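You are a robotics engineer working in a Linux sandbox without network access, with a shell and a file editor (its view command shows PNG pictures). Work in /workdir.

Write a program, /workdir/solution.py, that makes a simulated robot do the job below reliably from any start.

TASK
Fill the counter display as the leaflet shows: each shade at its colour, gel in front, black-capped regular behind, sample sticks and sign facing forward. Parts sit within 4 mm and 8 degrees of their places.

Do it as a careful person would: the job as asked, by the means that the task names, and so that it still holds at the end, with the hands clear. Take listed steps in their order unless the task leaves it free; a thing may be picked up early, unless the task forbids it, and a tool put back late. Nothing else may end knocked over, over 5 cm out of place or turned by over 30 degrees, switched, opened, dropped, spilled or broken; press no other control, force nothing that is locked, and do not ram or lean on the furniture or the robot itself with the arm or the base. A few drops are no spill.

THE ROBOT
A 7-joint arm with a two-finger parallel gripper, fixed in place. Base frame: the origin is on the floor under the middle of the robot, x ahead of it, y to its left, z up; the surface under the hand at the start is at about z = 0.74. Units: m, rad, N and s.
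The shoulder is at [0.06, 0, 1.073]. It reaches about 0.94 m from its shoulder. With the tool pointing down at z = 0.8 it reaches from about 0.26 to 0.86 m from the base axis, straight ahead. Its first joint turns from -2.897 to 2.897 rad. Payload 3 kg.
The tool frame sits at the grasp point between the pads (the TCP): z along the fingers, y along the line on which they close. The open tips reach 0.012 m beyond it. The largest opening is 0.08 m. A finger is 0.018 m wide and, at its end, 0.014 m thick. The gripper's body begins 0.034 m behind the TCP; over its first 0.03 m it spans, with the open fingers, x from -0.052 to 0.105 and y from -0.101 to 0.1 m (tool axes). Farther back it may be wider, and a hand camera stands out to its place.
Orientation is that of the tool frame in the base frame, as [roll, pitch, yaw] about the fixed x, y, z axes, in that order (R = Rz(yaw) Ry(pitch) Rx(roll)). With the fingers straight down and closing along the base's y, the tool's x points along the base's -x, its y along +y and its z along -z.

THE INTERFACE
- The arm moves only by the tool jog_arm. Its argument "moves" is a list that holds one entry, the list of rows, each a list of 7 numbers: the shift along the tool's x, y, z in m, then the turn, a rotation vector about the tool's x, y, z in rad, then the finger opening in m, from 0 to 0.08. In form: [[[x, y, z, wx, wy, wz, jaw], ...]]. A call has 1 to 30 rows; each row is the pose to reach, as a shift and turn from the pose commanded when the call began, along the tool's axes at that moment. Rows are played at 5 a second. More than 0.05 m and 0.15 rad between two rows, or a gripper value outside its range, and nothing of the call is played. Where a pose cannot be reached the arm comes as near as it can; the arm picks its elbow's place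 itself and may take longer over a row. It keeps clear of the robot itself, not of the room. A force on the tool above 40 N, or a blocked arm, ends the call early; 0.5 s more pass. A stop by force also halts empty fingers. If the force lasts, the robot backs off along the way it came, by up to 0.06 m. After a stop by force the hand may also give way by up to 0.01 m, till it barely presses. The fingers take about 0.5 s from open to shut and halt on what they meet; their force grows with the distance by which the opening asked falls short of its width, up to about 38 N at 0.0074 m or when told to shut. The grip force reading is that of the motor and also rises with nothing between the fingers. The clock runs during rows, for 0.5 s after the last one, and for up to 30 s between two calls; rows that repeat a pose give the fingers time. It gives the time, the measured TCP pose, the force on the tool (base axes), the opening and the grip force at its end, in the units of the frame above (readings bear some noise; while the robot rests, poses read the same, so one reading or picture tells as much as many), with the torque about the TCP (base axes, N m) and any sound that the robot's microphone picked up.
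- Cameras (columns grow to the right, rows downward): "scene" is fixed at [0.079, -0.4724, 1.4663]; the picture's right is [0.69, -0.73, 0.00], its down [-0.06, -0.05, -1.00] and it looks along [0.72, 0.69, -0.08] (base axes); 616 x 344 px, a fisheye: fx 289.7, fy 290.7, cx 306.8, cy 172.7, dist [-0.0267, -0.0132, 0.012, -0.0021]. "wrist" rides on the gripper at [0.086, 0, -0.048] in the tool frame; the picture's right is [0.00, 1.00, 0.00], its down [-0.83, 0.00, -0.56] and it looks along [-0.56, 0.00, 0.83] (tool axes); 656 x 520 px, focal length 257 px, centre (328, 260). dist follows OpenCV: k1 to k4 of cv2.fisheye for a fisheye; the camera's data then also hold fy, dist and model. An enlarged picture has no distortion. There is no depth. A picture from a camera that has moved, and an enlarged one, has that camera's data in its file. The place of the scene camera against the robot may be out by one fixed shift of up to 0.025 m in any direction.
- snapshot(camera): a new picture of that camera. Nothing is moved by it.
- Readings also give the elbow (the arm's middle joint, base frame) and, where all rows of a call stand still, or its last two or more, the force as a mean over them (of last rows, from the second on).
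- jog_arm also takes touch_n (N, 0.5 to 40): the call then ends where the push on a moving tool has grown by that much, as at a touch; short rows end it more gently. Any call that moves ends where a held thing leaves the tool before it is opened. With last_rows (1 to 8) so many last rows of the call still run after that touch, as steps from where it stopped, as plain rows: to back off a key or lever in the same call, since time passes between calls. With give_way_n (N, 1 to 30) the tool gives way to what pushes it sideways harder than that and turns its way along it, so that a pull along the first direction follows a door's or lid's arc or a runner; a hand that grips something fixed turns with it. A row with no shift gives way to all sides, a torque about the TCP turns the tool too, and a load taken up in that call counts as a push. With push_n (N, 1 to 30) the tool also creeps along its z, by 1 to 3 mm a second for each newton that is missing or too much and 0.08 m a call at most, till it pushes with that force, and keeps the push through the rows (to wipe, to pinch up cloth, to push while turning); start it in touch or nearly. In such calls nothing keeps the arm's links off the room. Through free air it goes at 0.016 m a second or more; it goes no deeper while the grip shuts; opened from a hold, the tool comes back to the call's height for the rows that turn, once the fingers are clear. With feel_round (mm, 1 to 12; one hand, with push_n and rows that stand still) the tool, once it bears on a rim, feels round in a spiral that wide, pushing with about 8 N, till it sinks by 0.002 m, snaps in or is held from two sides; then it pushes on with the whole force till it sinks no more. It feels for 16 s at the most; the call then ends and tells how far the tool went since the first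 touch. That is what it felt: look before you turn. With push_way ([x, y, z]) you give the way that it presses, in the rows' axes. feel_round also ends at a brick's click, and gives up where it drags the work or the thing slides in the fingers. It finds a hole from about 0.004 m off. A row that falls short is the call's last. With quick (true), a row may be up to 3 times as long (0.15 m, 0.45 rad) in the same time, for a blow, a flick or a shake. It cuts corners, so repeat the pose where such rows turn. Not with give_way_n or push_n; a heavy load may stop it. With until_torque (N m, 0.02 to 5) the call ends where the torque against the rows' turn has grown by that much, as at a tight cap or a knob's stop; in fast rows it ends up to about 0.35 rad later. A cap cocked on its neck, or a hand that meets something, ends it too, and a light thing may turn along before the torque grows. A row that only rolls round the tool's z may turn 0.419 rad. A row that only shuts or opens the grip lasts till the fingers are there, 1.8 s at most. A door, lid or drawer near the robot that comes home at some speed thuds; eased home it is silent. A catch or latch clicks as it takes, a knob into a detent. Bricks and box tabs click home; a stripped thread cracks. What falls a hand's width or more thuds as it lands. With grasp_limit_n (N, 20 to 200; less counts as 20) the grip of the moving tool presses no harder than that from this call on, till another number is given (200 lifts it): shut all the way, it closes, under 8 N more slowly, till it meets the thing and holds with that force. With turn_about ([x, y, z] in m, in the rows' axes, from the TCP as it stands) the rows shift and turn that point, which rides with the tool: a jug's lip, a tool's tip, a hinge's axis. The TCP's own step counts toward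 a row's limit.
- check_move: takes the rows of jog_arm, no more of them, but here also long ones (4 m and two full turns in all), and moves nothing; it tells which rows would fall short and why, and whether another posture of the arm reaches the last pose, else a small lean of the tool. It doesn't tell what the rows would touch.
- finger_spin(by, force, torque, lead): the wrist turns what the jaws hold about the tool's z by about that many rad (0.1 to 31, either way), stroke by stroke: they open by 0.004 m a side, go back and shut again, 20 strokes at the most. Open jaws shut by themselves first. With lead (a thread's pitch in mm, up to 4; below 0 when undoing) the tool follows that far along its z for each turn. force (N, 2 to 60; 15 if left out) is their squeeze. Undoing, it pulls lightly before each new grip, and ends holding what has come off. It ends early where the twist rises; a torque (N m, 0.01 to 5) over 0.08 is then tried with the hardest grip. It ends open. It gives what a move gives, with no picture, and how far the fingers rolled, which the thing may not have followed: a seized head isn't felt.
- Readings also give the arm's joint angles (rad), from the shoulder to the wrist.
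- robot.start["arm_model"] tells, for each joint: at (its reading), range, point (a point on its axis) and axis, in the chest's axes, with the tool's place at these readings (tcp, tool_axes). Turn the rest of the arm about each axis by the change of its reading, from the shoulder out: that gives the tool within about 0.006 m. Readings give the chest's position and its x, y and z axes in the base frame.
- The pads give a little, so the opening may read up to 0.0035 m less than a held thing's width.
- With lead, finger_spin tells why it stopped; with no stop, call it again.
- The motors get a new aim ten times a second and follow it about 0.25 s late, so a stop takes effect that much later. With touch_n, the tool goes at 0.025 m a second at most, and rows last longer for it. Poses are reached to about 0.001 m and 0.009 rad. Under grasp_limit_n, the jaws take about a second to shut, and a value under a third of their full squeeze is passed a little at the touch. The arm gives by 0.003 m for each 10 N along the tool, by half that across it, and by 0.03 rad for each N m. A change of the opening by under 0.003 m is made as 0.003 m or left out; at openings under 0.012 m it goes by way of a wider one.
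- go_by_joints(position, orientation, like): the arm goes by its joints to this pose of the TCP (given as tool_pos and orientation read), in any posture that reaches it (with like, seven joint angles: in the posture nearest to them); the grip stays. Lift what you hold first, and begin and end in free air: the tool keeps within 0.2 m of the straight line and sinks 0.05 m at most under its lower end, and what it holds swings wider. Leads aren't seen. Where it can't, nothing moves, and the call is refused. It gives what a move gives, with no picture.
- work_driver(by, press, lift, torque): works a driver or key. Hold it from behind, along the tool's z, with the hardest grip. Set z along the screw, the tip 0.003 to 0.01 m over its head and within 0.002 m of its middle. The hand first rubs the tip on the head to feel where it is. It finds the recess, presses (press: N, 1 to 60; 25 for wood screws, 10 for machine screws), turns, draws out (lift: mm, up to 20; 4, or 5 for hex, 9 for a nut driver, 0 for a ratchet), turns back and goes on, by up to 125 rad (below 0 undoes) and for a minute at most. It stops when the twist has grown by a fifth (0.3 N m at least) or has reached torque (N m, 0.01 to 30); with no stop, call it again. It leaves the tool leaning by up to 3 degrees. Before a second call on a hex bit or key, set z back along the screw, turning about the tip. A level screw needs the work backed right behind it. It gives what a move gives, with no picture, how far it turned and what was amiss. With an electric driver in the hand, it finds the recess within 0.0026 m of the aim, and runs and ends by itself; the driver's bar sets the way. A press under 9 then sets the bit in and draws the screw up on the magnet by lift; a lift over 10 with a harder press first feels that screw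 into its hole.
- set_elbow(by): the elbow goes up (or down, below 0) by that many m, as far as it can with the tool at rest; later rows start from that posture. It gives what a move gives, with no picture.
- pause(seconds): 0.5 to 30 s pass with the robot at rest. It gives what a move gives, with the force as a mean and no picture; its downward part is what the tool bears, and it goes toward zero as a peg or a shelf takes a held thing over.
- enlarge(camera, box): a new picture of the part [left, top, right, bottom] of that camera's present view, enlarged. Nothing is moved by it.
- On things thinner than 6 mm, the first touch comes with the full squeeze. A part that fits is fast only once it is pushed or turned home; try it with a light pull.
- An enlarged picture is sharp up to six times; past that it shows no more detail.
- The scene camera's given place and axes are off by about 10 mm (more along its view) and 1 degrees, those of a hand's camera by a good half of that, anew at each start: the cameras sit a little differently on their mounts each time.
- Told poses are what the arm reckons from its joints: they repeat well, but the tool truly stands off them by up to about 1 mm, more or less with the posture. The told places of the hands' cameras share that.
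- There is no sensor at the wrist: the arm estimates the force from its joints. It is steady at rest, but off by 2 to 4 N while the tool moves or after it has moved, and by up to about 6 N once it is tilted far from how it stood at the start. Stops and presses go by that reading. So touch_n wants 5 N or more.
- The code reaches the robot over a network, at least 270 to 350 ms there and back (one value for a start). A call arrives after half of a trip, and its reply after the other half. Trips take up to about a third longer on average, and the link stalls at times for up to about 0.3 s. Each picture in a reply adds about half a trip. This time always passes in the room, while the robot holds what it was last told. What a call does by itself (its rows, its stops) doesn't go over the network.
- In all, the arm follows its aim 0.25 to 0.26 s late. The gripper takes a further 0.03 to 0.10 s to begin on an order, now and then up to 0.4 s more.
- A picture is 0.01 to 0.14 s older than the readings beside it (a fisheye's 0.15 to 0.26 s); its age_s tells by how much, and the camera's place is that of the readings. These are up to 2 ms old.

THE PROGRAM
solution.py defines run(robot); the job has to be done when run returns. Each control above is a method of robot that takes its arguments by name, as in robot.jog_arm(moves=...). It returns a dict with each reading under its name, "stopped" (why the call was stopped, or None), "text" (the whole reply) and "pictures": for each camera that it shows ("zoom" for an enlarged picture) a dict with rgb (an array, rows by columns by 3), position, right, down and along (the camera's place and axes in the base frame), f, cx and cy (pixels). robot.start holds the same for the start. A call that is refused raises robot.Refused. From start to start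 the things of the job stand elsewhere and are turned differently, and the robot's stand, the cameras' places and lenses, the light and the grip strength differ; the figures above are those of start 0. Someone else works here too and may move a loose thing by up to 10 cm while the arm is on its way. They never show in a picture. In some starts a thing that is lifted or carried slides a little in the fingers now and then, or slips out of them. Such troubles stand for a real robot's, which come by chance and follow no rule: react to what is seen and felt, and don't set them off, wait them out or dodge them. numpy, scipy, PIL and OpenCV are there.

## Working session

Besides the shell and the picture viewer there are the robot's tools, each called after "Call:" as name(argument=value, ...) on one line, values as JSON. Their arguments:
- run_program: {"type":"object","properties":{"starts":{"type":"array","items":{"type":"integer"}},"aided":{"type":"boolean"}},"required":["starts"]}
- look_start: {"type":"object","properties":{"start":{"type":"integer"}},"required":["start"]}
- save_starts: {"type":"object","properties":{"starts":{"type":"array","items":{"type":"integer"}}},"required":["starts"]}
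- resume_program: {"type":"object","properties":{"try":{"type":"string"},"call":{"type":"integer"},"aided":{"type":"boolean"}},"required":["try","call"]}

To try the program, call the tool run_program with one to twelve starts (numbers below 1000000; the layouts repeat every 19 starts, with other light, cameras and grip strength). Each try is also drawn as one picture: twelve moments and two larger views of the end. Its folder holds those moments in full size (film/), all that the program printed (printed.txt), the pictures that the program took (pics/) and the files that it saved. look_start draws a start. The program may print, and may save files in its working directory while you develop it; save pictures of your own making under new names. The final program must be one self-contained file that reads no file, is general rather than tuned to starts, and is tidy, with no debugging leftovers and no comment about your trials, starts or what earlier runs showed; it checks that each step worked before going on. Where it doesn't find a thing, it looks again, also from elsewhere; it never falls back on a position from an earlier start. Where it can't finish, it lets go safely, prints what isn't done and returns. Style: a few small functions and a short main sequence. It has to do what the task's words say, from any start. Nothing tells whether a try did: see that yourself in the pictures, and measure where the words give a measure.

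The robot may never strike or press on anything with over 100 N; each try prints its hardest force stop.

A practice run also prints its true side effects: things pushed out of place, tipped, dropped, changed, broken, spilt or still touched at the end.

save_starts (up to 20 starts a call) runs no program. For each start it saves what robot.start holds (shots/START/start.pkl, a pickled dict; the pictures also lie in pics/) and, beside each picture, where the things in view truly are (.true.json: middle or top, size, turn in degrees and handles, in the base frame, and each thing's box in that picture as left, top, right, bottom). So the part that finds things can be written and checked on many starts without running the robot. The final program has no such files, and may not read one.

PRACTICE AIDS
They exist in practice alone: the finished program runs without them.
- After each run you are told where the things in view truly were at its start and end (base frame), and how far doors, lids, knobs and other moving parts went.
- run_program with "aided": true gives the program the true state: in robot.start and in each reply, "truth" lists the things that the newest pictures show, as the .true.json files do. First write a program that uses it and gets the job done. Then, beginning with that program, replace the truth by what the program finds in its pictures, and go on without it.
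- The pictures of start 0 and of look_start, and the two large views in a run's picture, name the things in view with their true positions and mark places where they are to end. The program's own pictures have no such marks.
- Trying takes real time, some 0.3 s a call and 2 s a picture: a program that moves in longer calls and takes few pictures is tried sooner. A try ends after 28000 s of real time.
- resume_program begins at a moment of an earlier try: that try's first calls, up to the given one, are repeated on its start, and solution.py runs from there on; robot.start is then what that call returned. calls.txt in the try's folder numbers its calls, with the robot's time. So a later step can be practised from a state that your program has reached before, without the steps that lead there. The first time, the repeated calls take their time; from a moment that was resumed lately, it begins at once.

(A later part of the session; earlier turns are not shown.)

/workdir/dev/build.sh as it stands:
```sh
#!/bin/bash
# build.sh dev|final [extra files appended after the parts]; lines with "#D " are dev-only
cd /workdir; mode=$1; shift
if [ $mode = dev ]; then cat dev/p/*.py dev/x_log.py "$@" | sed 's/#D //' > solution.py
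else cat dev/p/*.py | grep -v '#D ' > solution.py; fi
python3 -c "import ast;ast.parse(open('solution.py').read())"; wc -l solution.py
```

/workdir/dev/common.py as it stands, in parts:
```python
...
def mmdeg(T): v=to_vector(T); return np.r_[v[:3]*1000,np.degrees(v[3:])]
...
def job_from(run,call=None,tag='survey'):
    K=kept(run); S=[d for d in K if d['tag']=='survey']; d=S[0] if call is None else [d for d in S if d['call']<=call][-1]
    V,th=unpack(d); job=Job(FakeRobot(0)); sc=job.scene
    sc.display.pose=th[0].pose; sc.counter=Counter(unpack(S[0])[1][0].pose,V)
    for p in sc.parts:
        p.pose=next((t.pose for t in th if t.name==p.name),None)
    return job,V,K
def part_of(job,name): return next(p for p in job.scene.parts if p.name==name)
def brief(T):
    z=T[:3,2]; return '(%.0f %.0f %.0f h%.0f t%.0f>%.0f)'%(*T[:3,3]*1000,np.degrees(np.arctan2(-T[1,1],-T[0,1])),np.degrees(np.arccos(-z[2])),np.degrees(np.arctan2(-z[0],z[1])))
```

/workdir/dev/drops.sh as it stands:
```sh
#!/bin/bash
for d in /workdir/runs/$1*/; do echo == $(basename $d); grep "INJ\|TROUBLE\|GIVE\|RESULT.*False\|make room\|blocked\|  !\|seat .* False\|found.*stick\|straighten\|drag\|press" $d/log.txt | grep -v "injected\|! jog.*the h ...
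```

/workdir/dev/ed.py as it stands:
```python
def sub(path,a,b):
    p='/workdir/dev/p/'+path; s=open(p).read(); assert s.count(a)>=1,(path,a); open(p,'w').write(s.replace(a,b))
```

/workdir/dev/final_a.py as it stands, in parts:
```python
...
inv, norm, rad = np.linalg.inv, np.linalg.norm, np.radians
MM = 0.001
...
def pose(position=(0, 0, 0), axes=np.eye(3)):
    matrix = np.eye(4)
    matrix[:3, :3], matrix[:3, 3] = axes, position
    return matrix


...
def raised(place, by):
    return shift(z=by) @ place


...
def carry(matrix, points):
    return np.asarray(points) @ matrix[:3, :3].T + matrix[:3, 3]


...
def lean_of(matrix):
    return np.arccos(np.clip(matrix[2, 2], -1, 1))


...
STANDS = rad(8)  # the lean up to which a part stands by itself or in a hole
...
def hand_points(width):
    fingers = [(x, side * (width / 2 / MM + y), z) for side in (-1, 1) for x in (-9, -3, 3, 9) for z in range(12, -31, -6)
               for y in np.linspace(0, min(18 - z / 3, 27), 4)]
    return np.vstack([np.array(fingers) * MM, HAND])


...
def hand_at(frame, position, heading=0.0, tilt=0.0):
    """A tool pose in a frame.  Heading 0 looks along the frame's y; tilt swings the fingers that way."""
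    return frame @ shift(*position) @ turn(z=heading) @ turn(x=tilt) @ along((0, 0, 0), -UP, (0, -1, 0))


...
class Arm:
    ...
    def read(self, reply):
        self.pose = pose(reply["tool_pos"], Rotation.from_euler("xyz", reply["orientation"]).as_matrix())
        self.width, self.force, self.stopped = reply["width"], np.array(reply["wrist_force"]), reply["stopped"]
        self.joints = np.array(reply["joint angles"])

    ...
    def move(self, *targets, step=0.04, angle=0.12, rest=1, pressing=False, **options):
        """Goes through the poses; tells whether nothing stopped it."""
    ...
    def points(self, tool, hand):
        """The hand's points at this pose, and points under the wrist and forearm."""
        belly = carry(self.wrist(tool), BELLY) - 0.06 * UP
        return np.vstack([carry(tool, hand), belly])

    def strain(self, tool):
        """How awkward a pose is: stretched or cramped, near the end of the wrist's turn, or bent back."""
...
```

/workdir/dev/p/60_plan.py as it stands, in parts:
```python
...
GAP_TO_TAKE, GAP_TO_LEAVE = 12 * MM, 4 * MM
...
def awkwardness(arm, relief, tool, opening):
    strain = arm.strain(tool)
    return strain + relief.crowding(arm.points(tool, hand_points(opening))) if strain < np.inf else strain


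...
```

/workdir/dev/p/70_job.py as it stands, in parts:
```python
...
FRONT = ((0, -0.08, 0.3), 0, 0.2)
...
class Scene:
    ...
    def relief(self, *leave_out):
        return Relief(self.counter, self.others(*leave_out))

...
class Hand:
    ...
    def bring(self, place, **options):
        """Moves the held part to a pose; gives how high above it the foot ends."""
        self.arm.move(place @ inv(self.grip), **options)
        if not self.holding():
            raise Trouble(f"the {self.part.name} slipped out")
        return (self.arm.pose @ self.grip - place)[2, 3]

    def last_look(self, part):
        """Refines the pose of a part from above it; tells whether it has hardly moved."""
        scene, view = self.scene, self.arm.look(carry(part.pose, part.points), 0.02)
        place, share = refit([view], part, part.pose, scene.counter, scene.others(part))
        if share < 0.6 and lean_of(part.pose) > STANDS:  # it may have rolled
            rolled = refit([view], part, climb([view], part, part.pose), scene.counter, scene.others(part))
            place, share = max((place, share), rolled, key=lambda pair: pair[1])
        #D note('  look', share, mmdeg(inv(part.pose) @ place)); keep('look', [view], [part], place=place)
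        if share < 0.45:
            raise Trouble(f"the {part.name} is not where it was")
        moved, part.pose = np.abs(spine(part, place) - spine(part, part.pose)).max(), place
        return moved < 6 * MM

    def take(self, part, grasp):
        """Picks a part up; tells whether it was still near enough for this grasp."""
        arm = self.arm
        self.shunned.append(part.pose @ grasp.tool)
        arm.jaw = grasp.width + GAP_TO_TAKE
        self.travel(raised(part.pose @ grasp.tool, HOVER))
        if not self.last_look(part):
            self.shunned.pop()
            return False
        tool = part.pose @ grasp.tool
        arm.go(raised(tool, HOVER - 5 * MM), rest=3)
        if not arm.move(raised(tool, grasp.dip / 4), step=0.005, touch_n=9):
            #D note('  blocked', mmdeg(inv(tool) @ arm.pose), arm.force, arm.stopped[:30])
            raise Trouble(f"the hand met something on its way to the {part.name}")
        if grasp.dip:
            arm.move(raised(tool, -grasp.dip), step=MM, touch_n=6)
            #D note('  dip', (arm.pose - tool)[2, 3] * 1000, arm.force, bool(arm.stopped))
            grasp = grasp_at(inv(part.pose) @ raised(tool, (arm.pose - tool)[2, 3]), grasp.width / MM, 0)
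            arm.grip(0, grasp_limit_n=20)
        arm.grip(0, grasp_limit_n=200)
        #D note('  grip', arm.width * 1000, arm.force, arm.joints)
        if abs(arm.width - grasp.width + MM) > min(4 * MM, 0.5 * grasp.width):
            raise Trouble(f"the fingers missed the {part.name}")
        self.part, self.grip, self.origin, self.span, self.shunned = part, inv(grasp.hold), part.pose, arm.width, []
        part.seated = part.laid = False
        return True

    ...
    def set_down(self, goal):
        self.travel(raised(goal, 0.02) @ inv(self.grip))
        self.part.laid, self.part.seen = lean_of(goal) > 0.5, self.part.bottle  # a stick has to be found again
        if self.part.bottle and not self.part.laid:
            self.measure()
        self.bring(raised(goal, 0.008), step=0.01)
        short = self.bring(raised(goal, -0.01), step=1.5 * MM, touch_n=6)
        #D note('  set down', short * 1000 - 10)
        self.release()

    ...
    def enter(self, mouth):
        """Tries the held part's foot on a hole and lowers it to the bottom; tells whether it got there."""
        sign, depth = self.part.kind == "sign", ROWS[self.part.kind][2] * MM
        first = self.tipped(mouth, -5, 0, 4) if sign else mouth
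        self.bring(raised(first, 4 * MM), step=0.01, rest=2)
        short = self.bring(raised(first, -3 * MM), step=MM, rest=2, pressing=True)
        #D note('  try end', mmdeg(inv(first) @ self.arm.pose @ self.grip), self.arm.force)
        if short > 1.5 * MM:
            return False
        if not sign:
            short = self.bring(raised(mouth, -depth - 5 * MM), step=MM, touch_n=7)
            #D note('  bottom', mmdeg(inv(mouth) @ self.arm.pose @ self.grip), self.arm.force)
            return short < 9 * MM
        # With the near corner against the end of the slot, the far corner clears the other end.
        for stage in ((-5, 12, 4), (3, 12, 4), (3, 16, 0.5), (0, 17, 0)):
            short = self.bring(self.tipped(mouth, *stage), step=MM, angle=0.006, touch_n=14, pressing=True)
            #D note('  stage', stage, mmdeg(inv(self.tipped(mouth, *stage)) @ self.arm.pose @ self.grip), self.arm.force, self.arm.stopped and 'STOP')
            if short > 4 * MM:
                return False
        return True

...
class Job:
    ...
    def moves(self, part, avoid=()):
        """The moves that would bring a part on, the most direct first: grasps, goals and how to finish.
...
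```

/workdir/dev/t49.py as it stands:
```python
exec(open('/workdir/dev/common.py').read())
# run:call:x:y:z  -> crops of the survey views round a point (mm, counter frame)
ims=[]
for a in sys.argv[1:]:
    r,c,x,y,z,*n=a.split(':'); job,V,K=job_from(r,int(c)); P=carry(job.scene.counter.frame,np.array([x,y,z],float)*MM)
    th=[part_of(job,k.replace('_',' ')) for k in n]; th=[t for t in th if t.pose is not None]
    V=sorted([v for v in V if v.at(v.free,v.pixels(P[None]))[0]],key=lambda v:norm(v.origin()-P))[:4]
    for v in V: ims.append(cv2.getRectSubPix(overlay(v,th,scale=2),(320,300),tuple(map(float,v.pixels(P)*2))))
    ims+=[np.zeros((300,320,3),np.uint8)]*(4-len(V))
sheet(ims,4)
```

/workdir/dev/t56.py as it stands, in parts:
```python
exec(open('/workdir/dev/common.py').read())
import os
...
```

Call:
resume_program(try="023_start240", call=140, aided=true)

```text
start 240: the program ran to its end; ended at 365 s after 0 calls; force stops 2, the hardest at 42 N; side effects: cd stick green is still touched; picture: runs/026_start240/film.png
truly, at the start (base frame, m): stepped counter display middle [0.378, -0.505, 0.774], turned -135.0 degrees; pink gel tester middle [0.233, -0.651, 0.787], turned -135.0 degrees; pink regular tester middle [0.569, -0.407, 0.79], turned -135.0 degrees; pink sample stick middle [0.317, -0.767, 0.798], turned -135.0 degrees; orange gel tester middle [0.01, -0.585, 0.779], turned -92.0 degrees; orange regular tester middle [0.585, -0.337, 0.79], turned 129.0 degrees; orange sample stick middle [0.64, -0.445, 0.798], turned -135.0 degrees; yellow gel tester middle [0.362, -0.272, 0.779], turned 115.0 degrees; yellow regular tester middle [0.073, -0.573, 0.756], turned 46.0 degrees; yellow sample stick middle [0.287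, -0.798, 0.798], turned -135.0 degrees; green gel tester middle [0.644, -0.354, 0.787], turned -52.0 degrees; green regular tester middle [0.186, -0.78, 0.782], turned 27.0 degrees; green sample stick middle [0.609, -0.475, 0.798], turned -135.0 degrees; blue gel tester middle [0.515, -0.335, 0.787], turned 142.0 degrees; blue regular tester middle [0.279, -0.697, 0.79], turned -118.0 degrees; blue sample stick middle [0.67, -0.415, 0.798], turned -135.0 degrees
truly, at the end (base frame, m): stepped counter display middle [0.378, -0.505, 0.774], turned -135.0 degrees; pink gel tester middle [0.233, -0.651, 0.787], turned -135.0 degrees; pink regular tester middle [0.569, -0.407, 0.79], turned -135.0 degrees; pink sample stick middle [0.479, -0.451, 0.834], turned -135.0 degrees; orange gel tester middle [0.01, -0.585, 0.779], turned -92.0 degrees; orange regular tester middle [0.585, -0.337, 0.79], turned 129.0 degrees; orange sample stick middle [0.448, -0.482, 0.834], turned -135.0 degrees; yellow gel tester middle [0.362, -0.272, 0.779], turned 115.0 degrees; yellow regular tester middle [0.073, -0.573, 0.756], turned 46.0 degrees; yellow sample stick middle [0.417, -0.514, 0.834], turned -135.0 degrees; green gel tester middle [0.644, -0.354, 0.787], turned -52.0 degrees; green regular tester middle [0.186, -0.78, 0.782], turned 27.0 degrees; green sample stick middle [0.244, -0.455, 0.747], turned -155.0 degrees; blue gel tester middle [0.515, -0.335, 0.787], turned 142.0 degrees; blue regular tester middle [0.279, -0.697, 0.79], turned -118.0 degrees; purple gel tester middle [0.539, -0.245, 0.787], turned 91.0 degrees
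{'stopped': None, 'tool_pos': [0.2374, -0.4398, 0.753], 'orientation': [-3.14, -0.071, -1.141], 'wrist_force': [1.1, -0.6, 1.0], 'width': 0.0115}
```

```bash
cd /workdir; cp dev/final_a.py solution.py; ls runs/023_start240/pics | grep "png" | sort -n | awk -F_ '$1>125 && $1<170' | tr '\n' ' '
```

```text
137_wrist.png 139_wrist.png 141_wrist.png 144_wrist.png 146_wrist.png 148_wrist.png 150_wrist.png 153_wrist.png 155_wrist.png 158_wrist.png 166_zoom.png 
```

```bash
cd /workdir/runs; cmp ../solution.py ../dev/final_a.py && echo same; for r in 023_start240 024_start240; do awk '{ if (NR>1) printf "%s %s %.1f\n", $1, $4, $2-p; p=$2 }' $r/calls.txt | sed -n '1,108p' | awk '{printf "%s:%s%s ", $1, substr($2,1,1), $3} END {print ""}'; echo; done; python - <<'EOF'
from PIL import Image
import numpy as np,glob
a=[np.array(Image.open(f'/workdir/runs/023_start240/pics/{n}.png').convert('RGB')) for n in ('166_zoom','158_wrist')]
Image.fromarray(np.hstack([x[::-1,::-1][:520,:656] for x in a])).save('/workdir/dev/m.png')
EOF
```

```text
same
2:j3.8 3:s0.3 4:j6.0 5:j1.1 6:s0.4 7:j4.6 8:s0.3 9:j2.2 10:s0.3 11:j2.6 12:s0.4 13:j2.4 14:s0.3 15:j4.2 16:s0.3 17:j2.4 18:s0.4 19:c30.5 20:j5.9 21:e0.4 22:j2.0 23:j3.1 24:j1.6 25:j3.7 26:j1.4 27:e0.4 28:j2.0 29:j2.6 30:j3.1 31:j2.6 32:j3.3 33:j2.0 34:j1.7 35:j1.8 36:j3.4 37:j5.7 38:e0.3 39:c0.8 40:j4.6 41:e0.4 42:j1.8 43:j3.2 44:j1.7 45:j5.8 46:j2.7 47:j1.4 48:e0.3 49:j2.4 50:j2.6 51:j4.5 52:j1.6 53:j1.9 54:e0.3 55:c0.7 56:j4.3 57:e0.4 58:j1.8 59:j3.1 60:j1.6 61:j5.8 62:j1.5 63:j1.4 64:e0.4 65:j2.3 66:j2.8 67:j4.5 68:j1.7 69:j1.9 70:e0.3 71:c0.7 72:j5.5 73:e0.3 74:j1.9 75:j2.8 76:j1.9 77:j5.8 78:j2.2 79:j1.5 80:e0.4 81:j2.4 82:j4.5 83:j1.4 84:j1.4 85:j4.3 86:j1.2 87:j1.6 88:j1.4 89:j1.2 90:j2.1 91:e0.3 92:j2.3 93:j2.9 94:j4.4 95:j1.6 96:j1.9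 97:e0.3 98:c0.7 99:j3.7 100:e0.4 101:j1.8 102:j2.8 103:j1.7 104:j4.9 105:j1.4 106:j1.6 107:j1.5 108:j3.2 109:j1.9 

2:j3.8 3:s0.3 4:j6.1 5:j1.0 6:s0.4 7:j4.6 8:s0.3 9:j2.2 10:s0.3 11:j2.6 12:s0.4 13:j2.4 14:s0.3 15:j4.2 16:s0.3 17:j2.4 18:s0.4 19:c30.5 20:j5.9 21:e0.4 22:j2.0 23:j2.8 24:j1.5 25:j3.6 26:j1.5 27:e0.4 28:j1.7 29:j2.7 30:j3.0 31:j2.6 32:j3.3 33:j2.0 34:j1.6 35:j1.9 36:j3.4 37:j5.7 38:e0.3 39:c0.8 40:j4.7 41:e0.3 42:j1.9 43:j3.0 44:j1.7 45:j5.8 46:j2.7 47:j1.5 48:e0.3 49:j2.5 50:j2.6 51:j3.8 52:j1.6 53:j1.9 54:e0.3 55:c0.7 56:j4.3 57:e0.3 58:j1.9 59:j3.0 60:j1.7 61:j5.8 62:j3.5 63:j1.5 64:e0.3 65:j2.4 66:j2.8 67:j4.4 68:j1.4 69:j1.9 70:e0.3 71:c0.7 72:j5.5 73:e0.3 74:j1.9 75:j3.1 76:j1.8 77:j5.9 78:j2.2 79:j1.4 80:e0.4 81:j2.3 82:j2.6 83:j4.5 84:j1.6 85:j1.8 86:e0.4 87:c0.7 88:j3.7 89:e0.4 90:j1.8 91:j3.0 92:j1.7 93:j5.9 94:j3.6 95:j1.5 96:e0.3 97:j2.3 98:j2.7 99:j1.6 100:j1.4 101:j2.7 102:j1.6 103:j1.5 104:j2.8 105:j1.7 106:j2.0 107:e0.4 108:j2.3 109:j2.7 
```

View /workdir/dev/m.png

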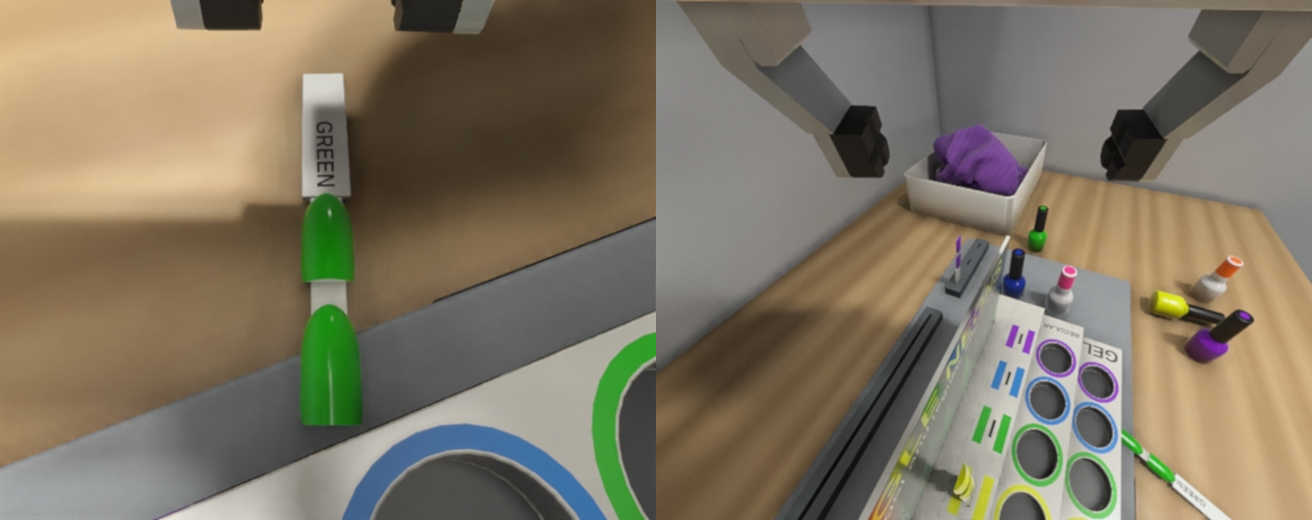

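```bash
cd /workdir; cat > solution.py <<'EOF'
def run(robot):
    print({k: robot.start[k] for k in ("stopped", "tool_pos", "orientation", "wrist_force", "width")})
EOF
```

```text
(no output)
```

Call:
resume_program(try="023_start240", call=85, aided=true)

```text
start 240: the program ran to its end; ended at 217 s after 0 calls; force stops 1, the hardest at 42 N; side effects: cd stick yellow is still touched; picture: runs/027_start240/film.png
truly, at the start (base frame, m): stepped counter display middle [0.378, -0.505, 0.774], turned -135.0 degrees; pink gel tester middle [0.233, -0.651, 0.787], turned -135.0 degrees; pink regular tester middle [0.569, -0.407, 0.79], turned -135.0 degrees; pink sample stick middle [0.317, -0.767, 0.798], turned -135.0 degrees; orange gel tester middle [0.01, -0.585, 0.779], turned -92.0 degrees; orange regular tester middle [0.585, -0.337, 0.79], turned 129.0 degrees; orange sample stick middle [0.64, -0.445, 0.798], turned -135.0 degrees; yellow gel tester middle [0.362, -0.272, 0.779], turned 115.0 degrees; yellow regular tester middle [0.073, -0.573, 0.756], turned 46.0 degrees; yellow sample stick middle [0.287, -0.798, 0.798], turned -135.0 degrees; green gel tester middle [0.644, -0.354, 0.787], turned -52.0 degrees; green regular tester middle [0.186, -0.78, 0.782], turned 27.0 degrees; green sample stick middle [0.609, -0.475, 0.798], turned -135.0 degrees; blue gel tester middle [0.515, -0.335, 0.787], turned 142.0 degrees; blue regular tester middle [0.279, -0.697, 0.79], turned -118.0 degrees; blue sample stick middle [0.67, -0.415, 0.798], turned -135.0 degrees
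truly, at the end (base frame, m): stepped counter display middle [0.378, -0.505, 0.774], turned -135.0 degrees; pink gel tester middle [0.233, -0.651, 0.787], turned -135.0 degrees; pink regular tester middle [0.569, -0.407, 0.79], turned -135.0 degrees; pink sample stick middle [0.479, -0.451, 0.834], turned -135.0 degrees; orange gel tester middle [0.01, -0.585, 0.779], turned -92.0 degrees; orange sample stick middle [0.448, -0.482, 0.834], turned -135.0 degrees; yellow gel tester middle [0.362, -0.272, 0.779], turned 115.0 degrees; yellow regular tester middle [0.073, -0.573, 0.756], turned 46.0 degrees; yellow sample stick middle [0.416, -0.515, 0.85], turned -135.0 degrees; green gel tester middle [0.644, -0.354, 0.787], turned -52.0 degrees; green regular tester middle [0.186, -0.78, 0.782], turned 27.0 degrees; green sample stick middle [0.609, -0.475, 0.798], turned -135.0 degrees; blue regular tester middle [0.279, -0.697, 0.79], turned -118.0 degrees; blue sample stick middle [0.67, -0.414, 0.798], turned -135.0 degrees; purple regular tester middle [0.102, -0.526, 0.782], turned -145.0 degrees; purple sample stick middle [0.347, -0.736, 0.798], turned -135.0 degrees
{'stopped': None, 'tool_pos': [0.4162, -0.514, 0.8957], 'orientation': [-3.138, 0.395, 2.356], 'wrist_force': [0.2, 0.1, 40.0], 'width': 0.0116}
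```

```bash
cd /workdir; cp dev/final_a.py solution.py; ls runs/023_start240/pics | grep "png" | sort -n | awk -F_ '$1>85 && $1<125' | tr '\n' ' '; grep -a "^\[\(7[3-9]\|8[0-9]\|9[0-9]\|10[0-9]\|11[0-2]\)\]" runs/024_start240/log.txt | cut -c1-150
```

```text
090_zoom.png 094_zoom.png 102_zoom.png 115_zoom.png 122_zoom.png [73]   look 0.91 [ 0.16  0.24  0.    1.81 -0.09  0.01]
[76]   grip 12.20 [2.2 1.  1.4] [-1.03  1.13 -0.49  1.08  0.9   0.78 -0.98]
[80]   held 0.97 [ 2.39  0.12 -1.17  0.   -2.2   0.01]
[80]   foot [-0.06  0.14 -0.  ]
[80]   display 0.97 [-0.21  0.07 -0.02]
[82]   try end [ 0.02  0.07 -2.88 -0.08 -0.05 -0.23] [1.8 2.1 1.2]
[83]   bottom [  0.02  -0.16 -15.58  -0.08  -0.05  -0.23] [1.3 0.9 1.9]
[86]   seat yellow stick True 0.88 [ 0.44 -0.06  2.04] [-1.4  -0.11 -0.  ]
[86] green stick 0.77 take (-185 143 98 h-0 t16>-0) leave (22 33 133 h-0 t15>0)
[89]   look 0.90 [-0.16  0.65 -0.02  2.16  0.16 -0.  ]
[92]   grip 12.20 [ 0.8  1.  -0.8] [-0.22  0.83 -0.53  1.7   0.71  0.47 -0.36]
[96]   held 0.77 [ 0.8   0.1   0.58 -0.11  1.52  0.04]
[96]   foot [ 0.    0.09 -0.  ]
[96]   display 0.97 [ 0.21 -0.19  0.37]
[98]   try end [ 0.71  0.57 -0.51  0.51 -0.11  0.12] [0.6 0.4 7.2]
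[101]   try end [ 0.21  0.04 -0.41 -0.   -0.11 -0.17] [-0.4  1.9  5.8]
[104]   try end [ 0.25  0.56 -0.4   0.06 -0.22  0.26] [2.1 1.6 6.7]
[107]   held 0.95 [ 1.4  -0.01 -0.81  0.   -3.25  0.01]
[107]   foot [-0.05  0.15 -0.  ]
[107]   display 0.97 [ 0.1  -0.13 -0.2 ]
[109]   try end [-0.57 -0.43 -3.29 -0.09  0.14  0.24] [1.3 1.6 1.8]
[110]   bottom [ -0.16   0.27 -15.69  -0.09   0.02   0.21] [1.9 1.6 2.6]
```

```bash
cd /workdir/dev; cp -r p p_bak023; python - <<'EOF'
exec(open('/workdir/dev/ed.py').read())
sub('70_job.py','short = self.bring(raised(first, -3 * MM), step=MM, rest=2, pressing=True)','short = self.bring(raised(first, -3 * MM), step=MM, rest=2, touch_n=14, pressing=True)')
sub('70_job.py','        return moved < 6 * MM\n','        return moved < (6 if lean_of(place) < STANDS else 3) * MM\n')
sub('70_job.py','''        if not arm.move(raised(tool, grasp.dip / 4), step=0.005, touch_n=9):
''','''        # Round a lying part the fingertips come close to the counter, so the last bit is slow.
        legs = [(0, 5 * MM)] if lean_of(part.pose) < STANDS else [(8 * MM, 5 * MM), (grasp.dip / 4, MM)]
        if not all(arm.move(raised(tool, height), step=step, touch_n=9) for height, step in legs):
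''')
sub('70_job.py','short = self.bring(raised(goal, -0.01), step=1.5 * MM, touch_n=6)','short = self.bring(raised(goal, -0.01), step=MM, touch_n=6)')
EOF
grep -n "short = self.bring(raised(goal" p/70_job.py; cat x_drop3.py; ./build.sh dev dev/x_drop3.py
```

```text
242:        short = self.bring(raised(goal, -0.01), step=MM, touch_n=6)

_travel=Hand.travel; DROP={}; RNG=[None]
def travel(self,target):
    if self.part is None or self.part.name not in DROP: return _travel(self,target)
    arm=self.arm; mode=DROP.pop(self.part.name); F=inv(self.scene.counter.frame)
    poses=path([arm.aim,*self.way(arm.aim,target,self.part,self.grip)],0.03,0.12,2)
    feet=np.array([(F@p@self.grip)[:3,3] for p in poses])
    over=np.nonzero((abs(feet[:,0])<0.15)&(abs(feet[:,1])<0.08)&(feet[:,2]<0.135))[0]
    k=RNG[0].integers(1,3)+1 if mode=='lift' else min(RNG[0].choice(over)+1,len(poses)-2) if len(over) else len(poses)-2
    if k>20:
        arm.read(arm.robot.jog_arm(moves=arm.rows(poses[:k-15]))); arm.aim=poses[k-16]; poses=poses[k-15:]; k=15
    rows=arm.rows(poses[:k+2]+[poses[k+1]]*2)
    for r in rows[0][k-1:]: r[6]=arm.width+0.008
    arm.read(arm.robot.jog_arm(moves=rows)); arm.aim=arm.pose; arm.grip(0)
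    note('INJECTED DROP',self.part.name,k,len(poses),mmdeg(F@poses[k-1]@self.grip)[:3])
    raise Trouble('the arm was stopped (injected)')
Hand.travel=travel
def run(robot):
    RNG[0]=np.random.default_rng(int(abs(robot.start['pictures']['wrist']['position'][1])*1e6)+2)
    for s in SHADES: DROP[s+' stick']='lift' if s in('blue','purple') else 'end'
    t=time.process_time(); job=Job(Counted(robot)); sc=job.scene
    if not job.get_bearings(): return
    for part in sc.parts[:7]:
        job.fill(part); note('RESULT',part.name,part.seated)
    note('end cpu',time.process_time()-t)
1492 solution.py
```

Call:
run_program(starts=[223,211], aided=true)

```text
start 223: the program ran to its end; ended at 1869 s after 644 calls; force stops 0; side effects: none; picture: runs/028_start223/film.png
truly, at the start (base frame, m): stepped counter display middle [0.24, 0.624, 0.774], turned 0.0 degrees; pink gel tester middle [0.433, 0.532, 0.787], turned -81.0 degrees; pink regular tester middle [0.035, 0.69, 0.79], turned 0.0 degrees; pink sample stick middle [0.468, 0.767, 0.798], turned 0.0 degrees; orange gel tester middle [0.608, 0.56, 0.779], turned 131.0 degrees; orange regular tester middle [-0.028, 0.625, 0.79], turned 34.0 degrees; orange sample stick middle [0.012, 0.767, 0.798], turned 0.0 degrees; yellow gel tester middle [0.029, 0.529, 0.787], turned -159.0 degrees; yellow regular tester middle [0.558, 0.481, 0.782], turned 30.0 degrees; yellow sample stick middle [0.511, 0.767, 0.798], turned 0.0 degrees; green gel tester middle [-0.043, 0.692, 0.787], turned -148.0 degrees; green regular tester middle [0.604, 0.688, 0.756], turned -89.0 degrees; green sample stick middle [0.055, 0.767, 0.798], turned 0.0 degrees; blue gel tester middle [0.079, 0.452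, 0.755], turned 5.0 degrees; blue regular tester middle [0.445, 0.69, 0.79], turned 17.0 degrees; blue sample stick middle [-0.031, 0.767, 0.798], turned 0.0 degrees
truly, at the end (base frame, m): stepped counter display middle [0.24, 0.624, 0.774], turned 0.0 degrees; pink gel tester middle [0.433, 0.532, 0.787], turned -81.0 degrees; pink regular tester middle [0.035, 0.69, 0.79], turned 0.0 degrees; orange gel tester middle [0.608, 0.56, 0.779], turned 131.0 degrees; orange regular tester middle [-0.028, 0.625, 0.79], turned 34.0 degrees; orange sample stick middle [0.176, 0.643, 0.804], turned 0.0 degrees; yellow regular tester middle [0.558, 0.481, 0.782], turned 30.0 degrees; yellow sample stick middle [0.218, 0.655, 0.834], turned 0.0 degrees; green gel tester middle [-0.043, 0.692, 0.787], turned -148.0 degrees; green regular tester middle [0.604, 0.688, 0.756], turned -89.0 degrees; green sample stick middle [0.262, 0.653, 0.834], turned 0.0 degrees; blue gel tester middle [0.079, 0.452, 0.755], turned 5.0 degrees; blue regular tester middle [0.445, 0.69, 0.79], turned 17.0 degrees; blue sample stick middle [0.307, 0.658, 0.834], turned 0.0 degrees; purple regular tester middle [0.477, 0.445, 0.782], turned 44.0 degrees; purple sample stick middle [0.35, 0.658, 0.834], turned 0.0 degrees
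pink stick: the arm was stopped (injected)
orange stick: the arm was stopped (injected)
yellow stick: the arm was stopped (injected)
green stick: the arm was stopped (injected)
blue stick: the arm was stopped (injected)
purple stick: the arm was stopped (injected)

start 211: the program ran to its end; ended at 2224 s after 856 calls; force stops 0; side effects: none; picture: runs/028_start211/film.png
truly, at the start (base frame, m): stepped counter display middle [0.541, 0.413, 0.774], turned -45.0 degrees; pink gel tester middle [0.636, 0.209, 0.787], turned -151.0 degrees; pink regular tester middle [0.442, 0.605, 0.79], turned -45.0 degrees; pink sample stick middle [0.803, 0.353, 0.798], turned -45.0 degrees; orange gel tester middle [0.795, 0.169, 0.779], turned -135.0 degrees; orange regular tester middle [0.351, 0.603, 0.79], turned -11.0 degrees; orange sample stick middle [0.48, 0.675, 0.798], turned -45.0 degrees; yellow gel tester middle [0.334, 0.429, 0.779], turned 165.0 degrees; yellow regular tester middle [0.722, 0.108, 0.782], turned -11.0 degrees; yellow sample stick middle [0.833, 0.322, 0.798], turned -45.0 degrees; green gel tester middle [0.336, 0.71, 0.761], turned -131.0 degrees; green regular tester middle [0.831, 0.207, 0.782], turned -30.0 degrees; green sample stick middle [0.511, 0.645, 0.798], turned -45.0 degrees; blue gel tester middle [0.396, 0.559, 0.787], turned -62.0 degrees; blue regular tester middle [0.732, 0.315, 0.79], turned -28.0 degrees; blue sample stick middle [0.45, 0.706, 0.798], turned -45.0 degrees
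truly, at the end (base frame, m): stepped counter display middle [0.542, 0.415, 0.774], turned -45.0 degrees; pink gel tester middle [0.654, -0.041, 0.779], turned -151.0 degrees; pink regular tester middle [0.442, 0.605, 0.79], turned -45.0 degrees; pink sample stick middle [0.506, 0.529, 0.848], turned -45.0 degrees; orange gel tester middle [0.795, 0.169, 0.779], turned -135.0 degrees; orange regular tester middle [0.352, 0.603, 0.79], turned -11.0 degrees; orange sample stick middle [0.516, 0.482, 0.834], turned -45.0 degrees; yellow gel tester middle [0.334, 0.429, 0.779], turned 165.0 degrees; yellow sample stick middle [0.551, 0.454, 0.834], turned -45.0 degrees; green gel tester middle [0.336, 0.71, 0.761], turned -131.0 degrees; green regular tester middle [0.831, 0.207, 0.782], turned -30.0 degrees; green sample stick middle [0.582, 0.423, 0.834], turned -45.0 degrees; blue gel tester middle [0.396, 0.559, 0.787], turned -62.0 degrees; blue regular tester middle [0.732, 0.315, 0.79], turned -28.0 degrees; blue sample stick middle [0.612, 0.391, 0.834], turned -45.0 degrees; purple gel tester middle [0.321, 0.541, 0.787], turned -54.0 degrees
pink stick: the arm was stopped (injected)
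orange stick: the arm was stopped (injected)
yellow stick: the arm was stopped (injected)
green stick: the arm was stopped (injected)
green stick: the fingers missed the green stick
green stick: the fingers missed the green stick
green stick: the fingers missed the green stick
green stick: the fingers missed the green stick
green stick: the fingers missed the green stick
green stick: the fingers missed the green stick
green stick: the fingers missed the green stick
blue stick: the arm was stopped (injected)
purple stick: the arm was stopped (injected)
```

```bash
cd /workdir/dev; cp final_a.py ../solution.py; ./drops.sh 028_ | cut -c1-150 | grep -v " take " | head -70; grep -a -h "try end" ../runs/028_*/log.txt | awk '{print}' | cut -c1-90 | head -30
```

```text
== 028_start211
[49] straighten
[92]   found pink stick 0.87 [-109.05   43.02   59.63  -16.15    2.52   -8.98]
[92] GIVE UP pink stick
[92] RESULT pink stick False
[126]   found orange stick 0.89 [-85.97 -68.41  36.88 108.84  19.77  13.65]
[260]   found yellow stick 0.86 [-48.55 -55.33  42.13 112.55   7.57   4.12]
[299] make room ['purple regular', 'pink gel', 'yellow regular']
[403]   found green stick 0.88 [-21.55 -62.85  31.16  61.51  75.9   79.54]
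[404] drag green stick 0.77 (3 -58 48 h0 t0>80)
[407]   press -3.34 [-0.2  0.7  1.4] True
[408]   dragged [-35.11 -35.02  -5.24] [ 1.1  2.2 -0.2] False
[431]   found green stick 0.56 [ -23.41  -79.3    34.09 -125.94   -0.91 -127.38]
[446] TROUBLE the fingers missed the green stick
[481] TROUBLE the fingers missed the green stick
[517] TROUBLE the fingers missed the green stick
[553] TROUBLE the fingers missed the green stick
[588] TROUBLE the fingers missed the green stick
[622] TROUBLE the fingers missed the green stick
[696] TROUBLE the fingers missed the green stick
[722] make room ['pink gel', 'yellow regular', 'yellow gel']
== 028_start223
[39] straighten
[82]   found pink stick 0.92 [-31.43 -10.75  51.   -73.32 -65.92  64.77]
[83] drag pink stick 0.77 (-56 -8 66 h0 t0>14)
[86]   press -4.20 [-0.2 -0.8  2.9] True
[87]   dragged [ -0.28 -50.18  -5.  ] [0.6 0.5 1. ] False
[110]   found pink stick 0.66 [-30.55 -40.91  41.34 -69.57 -70.02  68.87]
[111] drag pink stick 6.03 (-56 -39 60 h0 t30>-0)
[114]   press -2.88 [0.5 0.7 1.4] True
[115]   dragged [  0.03 -49.98  -4.18] [0.2 0.2 2.4] False
[141]   found pink stick 0.64 [-31.09 -40.91  41.09 -69.38 -69.82  68.98]
[142] drag pink stick 6.04 (-56 -39 60 h0 t30>-0)
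[145]   press -2.64 [-0.6 -4.1  5.1] True
[146]   dragged [ -0.52 -49.68  -4.24] [ 1.  -0.3  2.6] False
[169]   found pink stick 0.62 [-30.81 -40.98  41.71 -69.52 -69.93  68.87]
[170] drag pink stick 4.65 (-56 -35 59 h0 t15>-0)
[173]   press 0.10 [ 0.2 -0.6  1.9] True
[174]   dragged [  0.19 -50.12  -1.5 ] [-0.2  0.9  0.8] False
[197]   found pink stick 0.63 [-30.76 -40.82  41.44 -69.52 -69.97  68.9 ]
[198] drag pink stick 6.03 (-56 -39 60 h0 t30>-0)
[201]   press -3.11 [0.5 0.  2.2] True
[202]   dragged [  0.05 -49.88  -4.41] [0.9 0.1 1.3] False
[225]   found pink stick 0.64 [-31.49 -40.76  41.56 -69.18 -69.71  69.15]
[226] drag pink stick 4.66 (-56 -35 59 h0 t15>-0)
[229]   press -0.43 [0.5 0.8 1.2] True
[230]   dragged [  0.37 -49.69  -1.83] [0.5 0.3 0.3] False
[253]   found pink stick 0.63 [-31.48 -40.62  41.7  -69.44 -69.98  68.98]
[254] drag pink stick 4.65 (-56 -35 59 h0 t15>-0)
[257]   press -0.01 [-0.1  1.   1.8] True
[258]   dragged [ -0.34 -49.93  -1.61] [0.6 0.8 1.6] False
[281]   found pink stick 0.64 [-31.11 -40.84  41.25 -69.31 -69.81  69.05]
[282] drag pink stick 6.03 (-56 -39 60 h0 t30>-0)
[285]   press -3.03 [-0.3 -0.2  2.1] True
[286]   dragged [ -0.2  -49.74  -4.13] [-1.2  1.   1.5] False
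[309]   found pink stick 0.61 [-31.41 -40.63  41.77 -69.43 -69.81  68.94]
[310] drag pink stick 4.65 (-56 -35 59 h0 t15>-0)
[313]   press -0.32 [ 0.6 -0.6  2.1] True
[314]   dragged [  0.09 -49.38  -1.32] [0.2 0.6 1.1] False
[337]   found pink stick 0.64 [-31.28 -40.82  41.58 -69.15 -69.61  69.15]
[338] drag pink stick 4.65 (-56 -35 59 h0 t15>-0)
[341]   press -0.18 [-0.8  0.9  2.5] True
[342]   dragged [ -0.43 -49.66  -1.38] [-0.5  0.8  2.3] False
[365]   found pink stick 0.61 [-30.94 -42.13  43.66 -70.71 -70.27  67.8 ]
[366] drag pink stick 3.57 (-41 -42 59 h0 t0>14)
[369]   press -4.88 [-0.2  0.8  1. ] True
[370]   dragged [ -0.06 -50.3   -6.68] [0.8 0.4 1.8] False
[393]   found pink stick 0.57 [ -30.88  -44.15   39.66 -131.55   -1.48  118.98]
[394] drag pink stick 3.27 (-56 -44 53 h0 t0>14)
[397]   press -7.85 [ 1.5 -1.   4.3] True
[30]   try end [ 0.24  1.3   0.63  0.31 -0.26  0.23] [-0.9  0.7  7.6]
[35]   try end [ 0.35  1.54  0.88  0.16 -0.3  -0.12] [-0.3  0.4  8. ]
[40]   try end [ 0.16 -1.69 -2.76 -0.33  0.17  0.4 ] [ 0.1 -1.1  0.3]
[221]   try end [-0.51 -0.08 -3.09  0.23  0.28 -0.28] [0.9 1.1 1.6]
[365]   try end [-0.15 -0.2  -3.    0.04 -0.22  0.08] [0.9 0.2 2.8]
[749]   try end [-0.14  0.06 -2.82  0.23  0.11 -0.06] [0.4 0.2 0.8]
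[802]   try end [-0.27  0.05 -3.17 -0.05  0.04 -0.01] [-0.9  0.3  1.7]
[852]   try end [-0.36  0.   -3.   -0.01  0.17 -0.04] [-0.3  0.4  1.4]
[30]   try end [-1.17 -0.4  -3.12 -0.17  0.12 -0.03] [-0.3  0.3  0. ]
[506]   try end [ 0.14  0.44 -2.76  0.16 -0.08 -0.08] [ 1.7 -0.8  2.1]
[591]   try end [ 0.41 -0.09 -2.88 -0.08 -0.08  0.09] [ 0.1 -0.9  1.8]
[640]   try end [ 0.02 -0.51 -2.8  -0.23  0.08  0.03] [ 0.6 -1.2  1.8]
```

```bash
cd /workdir/dev; cmp final_a.py ../solution.py && echo restored; grep -a "RESULT\|GIVE\|found .* stick" ../runs/028_start223/log.txt | tail -16 | cut -c1-120; python t49.py 028_start211:92:-109:55:100:pink_stick 028_start223:82:-80:-8:52:pink_stick 028_start223:141:-80:-40:42:pink_stick 028_start211:431:-60:-55:35:green_stick; cp m.png m2.png
```

```text
restored
[456]   found orange stick 0.83 [-64.57 -24.83  36.73 -59.11   1.14   2.18]
[456] GIVE UP orange stick
[456] RESULT orange stick False
[491]   found pink stick 0.55 [-414.21  211.1     7.36   48.65   54.84  111.08]
[491]   found orange stick 0.84 [-64.44 -25.06  37.54 -59.88   0.97   2.27]
[491]   found yellow stick 0.93 [-165.02 -123.69    1.39  -63.29   77.63  -77.5 ]
[510] RESULT yellow stick True
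[545]   found pink stick 0.56 [-414.24  213.09    6.35   48.81   52.98  110.91]
[545]   found orange stick 0.83 [-64.57 -24.67  37.55 -59.84   1.09   2.18]
[545] RESULT green stick True
[579]   found pink stick 0.55 [-414.15  213.2     6.76   48.9    52.29  110.82]
[579]   found orange stick 0.84 [-64.55 -24.84  37.44 -59.83   1.1    2.16]
[595] RESULT blue stick True
[629]   found pink stick 0.56 [-413.07  213.46    6.68   47.77   52.61  111.54]
[629]   found orange stick 0.82 [-64.53 -24.8   37.4  -59.67   1.15   2.11]
[644] RESULT purple stick True
```

View /workdir/dev/m2.png

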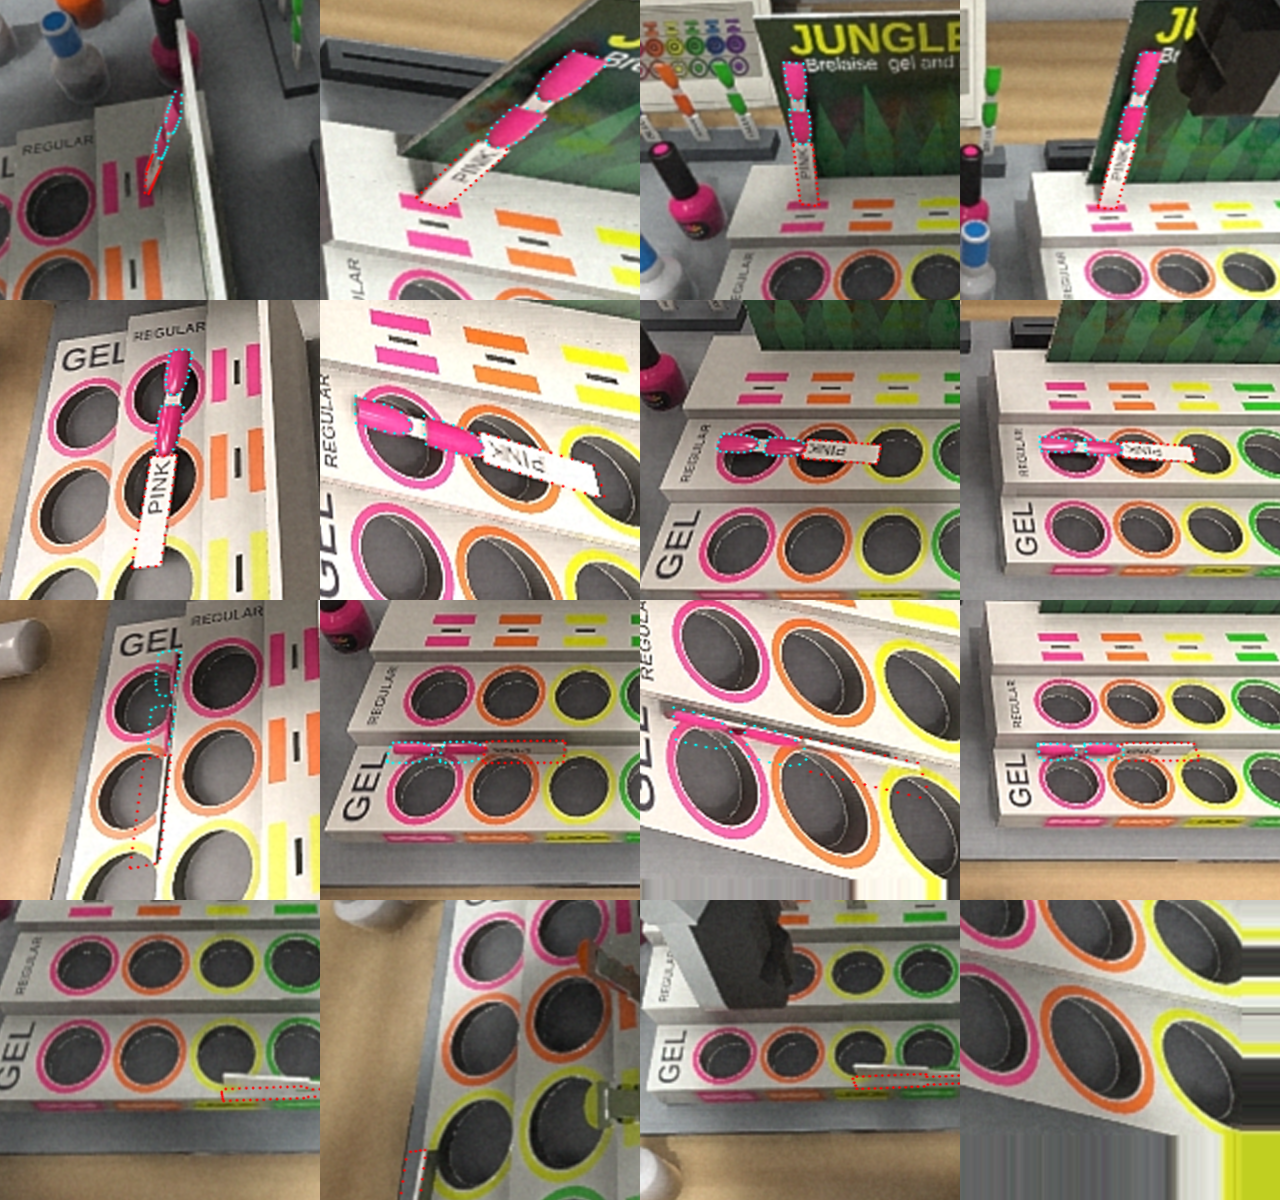

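```bash
cd /workdir/dev; cat > t57.py <<'EOF'
exec(open('/workdir/dev/common.py').read())
for a in sys.argv[1:]:
    r,c,n=a.split(':'); job,V,K=job_from(r,int(c)); sc=job.scene; sc.rack.pose=sc.counter.frame; F=inv(sc.rack.pose); arm=job.arm
    p=part_of(job,n.replace('_',' ')); arm.aim=hand_at(sc.rack.pose,*FRONT); rel=sc.relief(p)
    print(a,(carry(F@p.pose,[[0,0,0],[0,0,.1]])*1000).round().ravel(),'sign',mmdeg(F@sc.sign.pose))
    for G,goals,fin in job.moves(p):
        rows=[]
        for g in G:
            tool=p.pose@g.tool; pts=arm.points(tool,hand_points(g.width+GAP_TO_TAKE))
            cells,z=sc.counter.cells(pts); co,ro=np.rint(cells).astype(int).T; pen=rel.heights[ro,co]+.0015-z; bad=pen>0
            leave=min(awkwardness(arm,rel,gl@g.hold,g.width+GAP_TO_LEAVE) for gl,_ in goals(g)) if bad.sum()<12 else -1
            rows.append((bad.sum(),brief(F@tool),round(g.tool[2,3]*1000),round(arm.strain(tool),1),round(leave,1),(carry(inv(tool),pts[bad]).mean(0)*1000).round() if bad.any() else '',(carry(F,pts[bad]).mean(0)*1000).round() if bad.any() else ''))
        print(' ',fin.__name__,len(G))
        for x in sorted(rows,key=lambda r:r[0])[:4]: print('    ',*x)
EOF
python t57.py 028_start211:92:pink_stick 028_start223:456:orange_stick 028_start223:82:pink_stick 028_start211:403:green_stick 2>&1 | sed 's/np.float64//g'
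```

```text
028_start211:92:pink_stick [-109.   43.   60. -103.   70.  156.] sign [ 0.01 66.19 43.89 -3.58  0.13  0.17]
  insert 26
     62 (-103 67 145 h-9 t39>-8) 89 0.8 -1 [-3. -8.  2.] [-95.  69. 145.]
     66 (-103 67 145 h-9 t36>-8) 89 0.7 -1 [-3. -8.  0.] [-95.  69. 147.]
     68 (-103 67 145 h-9 t34>-7) 89 0.6 -1 [-4. -7. -2.] [-96.  69. 149.]
     73 (-103 67 145 h-9 t31>-7) 89 0.4 -1 [-5. -7. -3.] [-95.  69. 151.]
  insert 18
     26 (-105 59 151 h-9 t24>-6) 92 0.0 -1 [-7. -1.  6.] [-103.   67.  148.]
     27 (-105 59 151 h-9 t29>-7) 92 0.3 -1 [-6. -1.  7.] [-102.   67.  147.]
     27 (-105 59 151 h-9 t34>-7) 92 0.6 -1 [-6. -3.  8.] [-100.   68.  148.]
     33 (-104 61 150 h-9 t34>-7) 92 0.6 -1 [-6. -4.  6.] [-99.  68. 148.]
  set_down 336
     0 (-108 45 95 h-9 t44>-8) 35 1.4 inf  
     0 (-108 43 96 h-9 t44>-8) 35 1.4 inf  
     0 (-108 45 95 h171 t59>-8) 35 1.8 inf  
     0 (-108 43 96 h171 t59>-8) 35 1.8 inf  
028_start223:456:orange_stick [-65. -25.  37. -65.  61.  88.] sign [-0.24 67.3  44.03 -1.55 -0.16 -0.04]
  insert 18
     78 (-64 49 93 h1 t9>169) 92 0.0 -1 [-12. -28. -51.] [-35.  69. 140.]
     80 (-64 50 91 h1 t9>169) 92 0.0 -1 [-11. -38. -51.] [-25.  69. 138.]
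     93 (-64 51 89 h1 t14>173) 92 0.0 -1 [ -5. -29. -50.] [-34.  69. 136.]
     95 (-64 51 89 h1 t9>169) 92 0.0 -1 [ -9. -37. -52.] [-26.  69. 137.]
  set_down 336
     0 (-64 49 93 h1 t46>3) 92 1.5 inf  
     0 (-64 49 93 h-179 t61>2) 92 inf inf  
     0 (-64 50 91 h-179 t76>2) 92 0.8 inf  
     0 (-64 49 93 h-179 t76>2) 92 0.8 inf  
028_start223:82:pink_stick [ -31.  -11.   51. -131.   -1.   48.] sign [-0.37 67.43 44.17 -0.04 -0.14  0.11]
  insert 30
     15 (-123 -2 66 h84 t46>-96) 92 0.0 -1 [ -5. -23.   7.] [-120.   21.   57.]
     15 (-123 -2 66 h84 t41>-96) 92 0.0 -1 [ -5. -23.   7.] [-120.   22.   57.]
     17 (-123 -2 66 h84 t51>-96) 92 0.0 -1 [ -8. -12.  -2.] [-129.   11.   60.]
     24 (-123 -2 64 h84 t46>-96) 92 0.0 -1 [ -7. -16.   7.] [-122.   14.   55.]
  set_down 560
     13 (-94 -4 65 h84 t46>-96) 62 0.0 -1 [ -3. -28.   3.] [-91.  23.  61.]
     13 (-94 -4 67 h84 t46>-96) 62 0.0 -1 [ -3. -28.   3.] [-91.  23.  62.]
     13 (-94 -4 65 h-96 t46>-96) 62 0.8 -1 [ 3. 28.  3.] [-91.  23.  61.]
     13 (-94 -4 67 h-96 t46>-96) 62 0.8 -1 [ 3. 28.  3.] [-91.  23.  62.]
028_start211:403:green_stick [-22. -63.  31.  76. -42.  36.] sign [-0.19 66.23 44.1  -3.54  0.14  0.21]
  set_down 30
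     53 (68 -44 53 h-78 t42>102) 92 0.0 -1 [ -6.  63. -38.] [83. 24. 77.]
     56 (68 -44 53 h-78 t37>102) 92 0.0 -1 [ -8.  61. -34.] [81. 21. 75.]
     60 (68 -44 51 h-78 t37>102) 92 0.0 -1 [ -8.  58. -32.] [80. 18. 72.]
     64 (68 -44 51 h-78 t42>102) 92 0.0 -1 [ -5.  56. -31.] [81. 16. 71.]
  set_down 560
     9 (-10 -61 47 h-78 t12>102) 12 0.0 0.0 [ -1.  58. -20.] [-18.  -3.  66.]
     9 (-11 -61 48 h-78 t12>102) 12 0.0 0.0 [ -1.  58. -20.] [-18.  -3.  67.]
     9 (-10 -61 47 h102 t12>102) 12 0.0 0.1 [  1. -58. -20.] [-18.  -3.  66.]
     9 (-11 -61 48 h102 t12>102) 12 0.0 0.1 [  1. -58. -20.] [-18.  -3.  67.]
```

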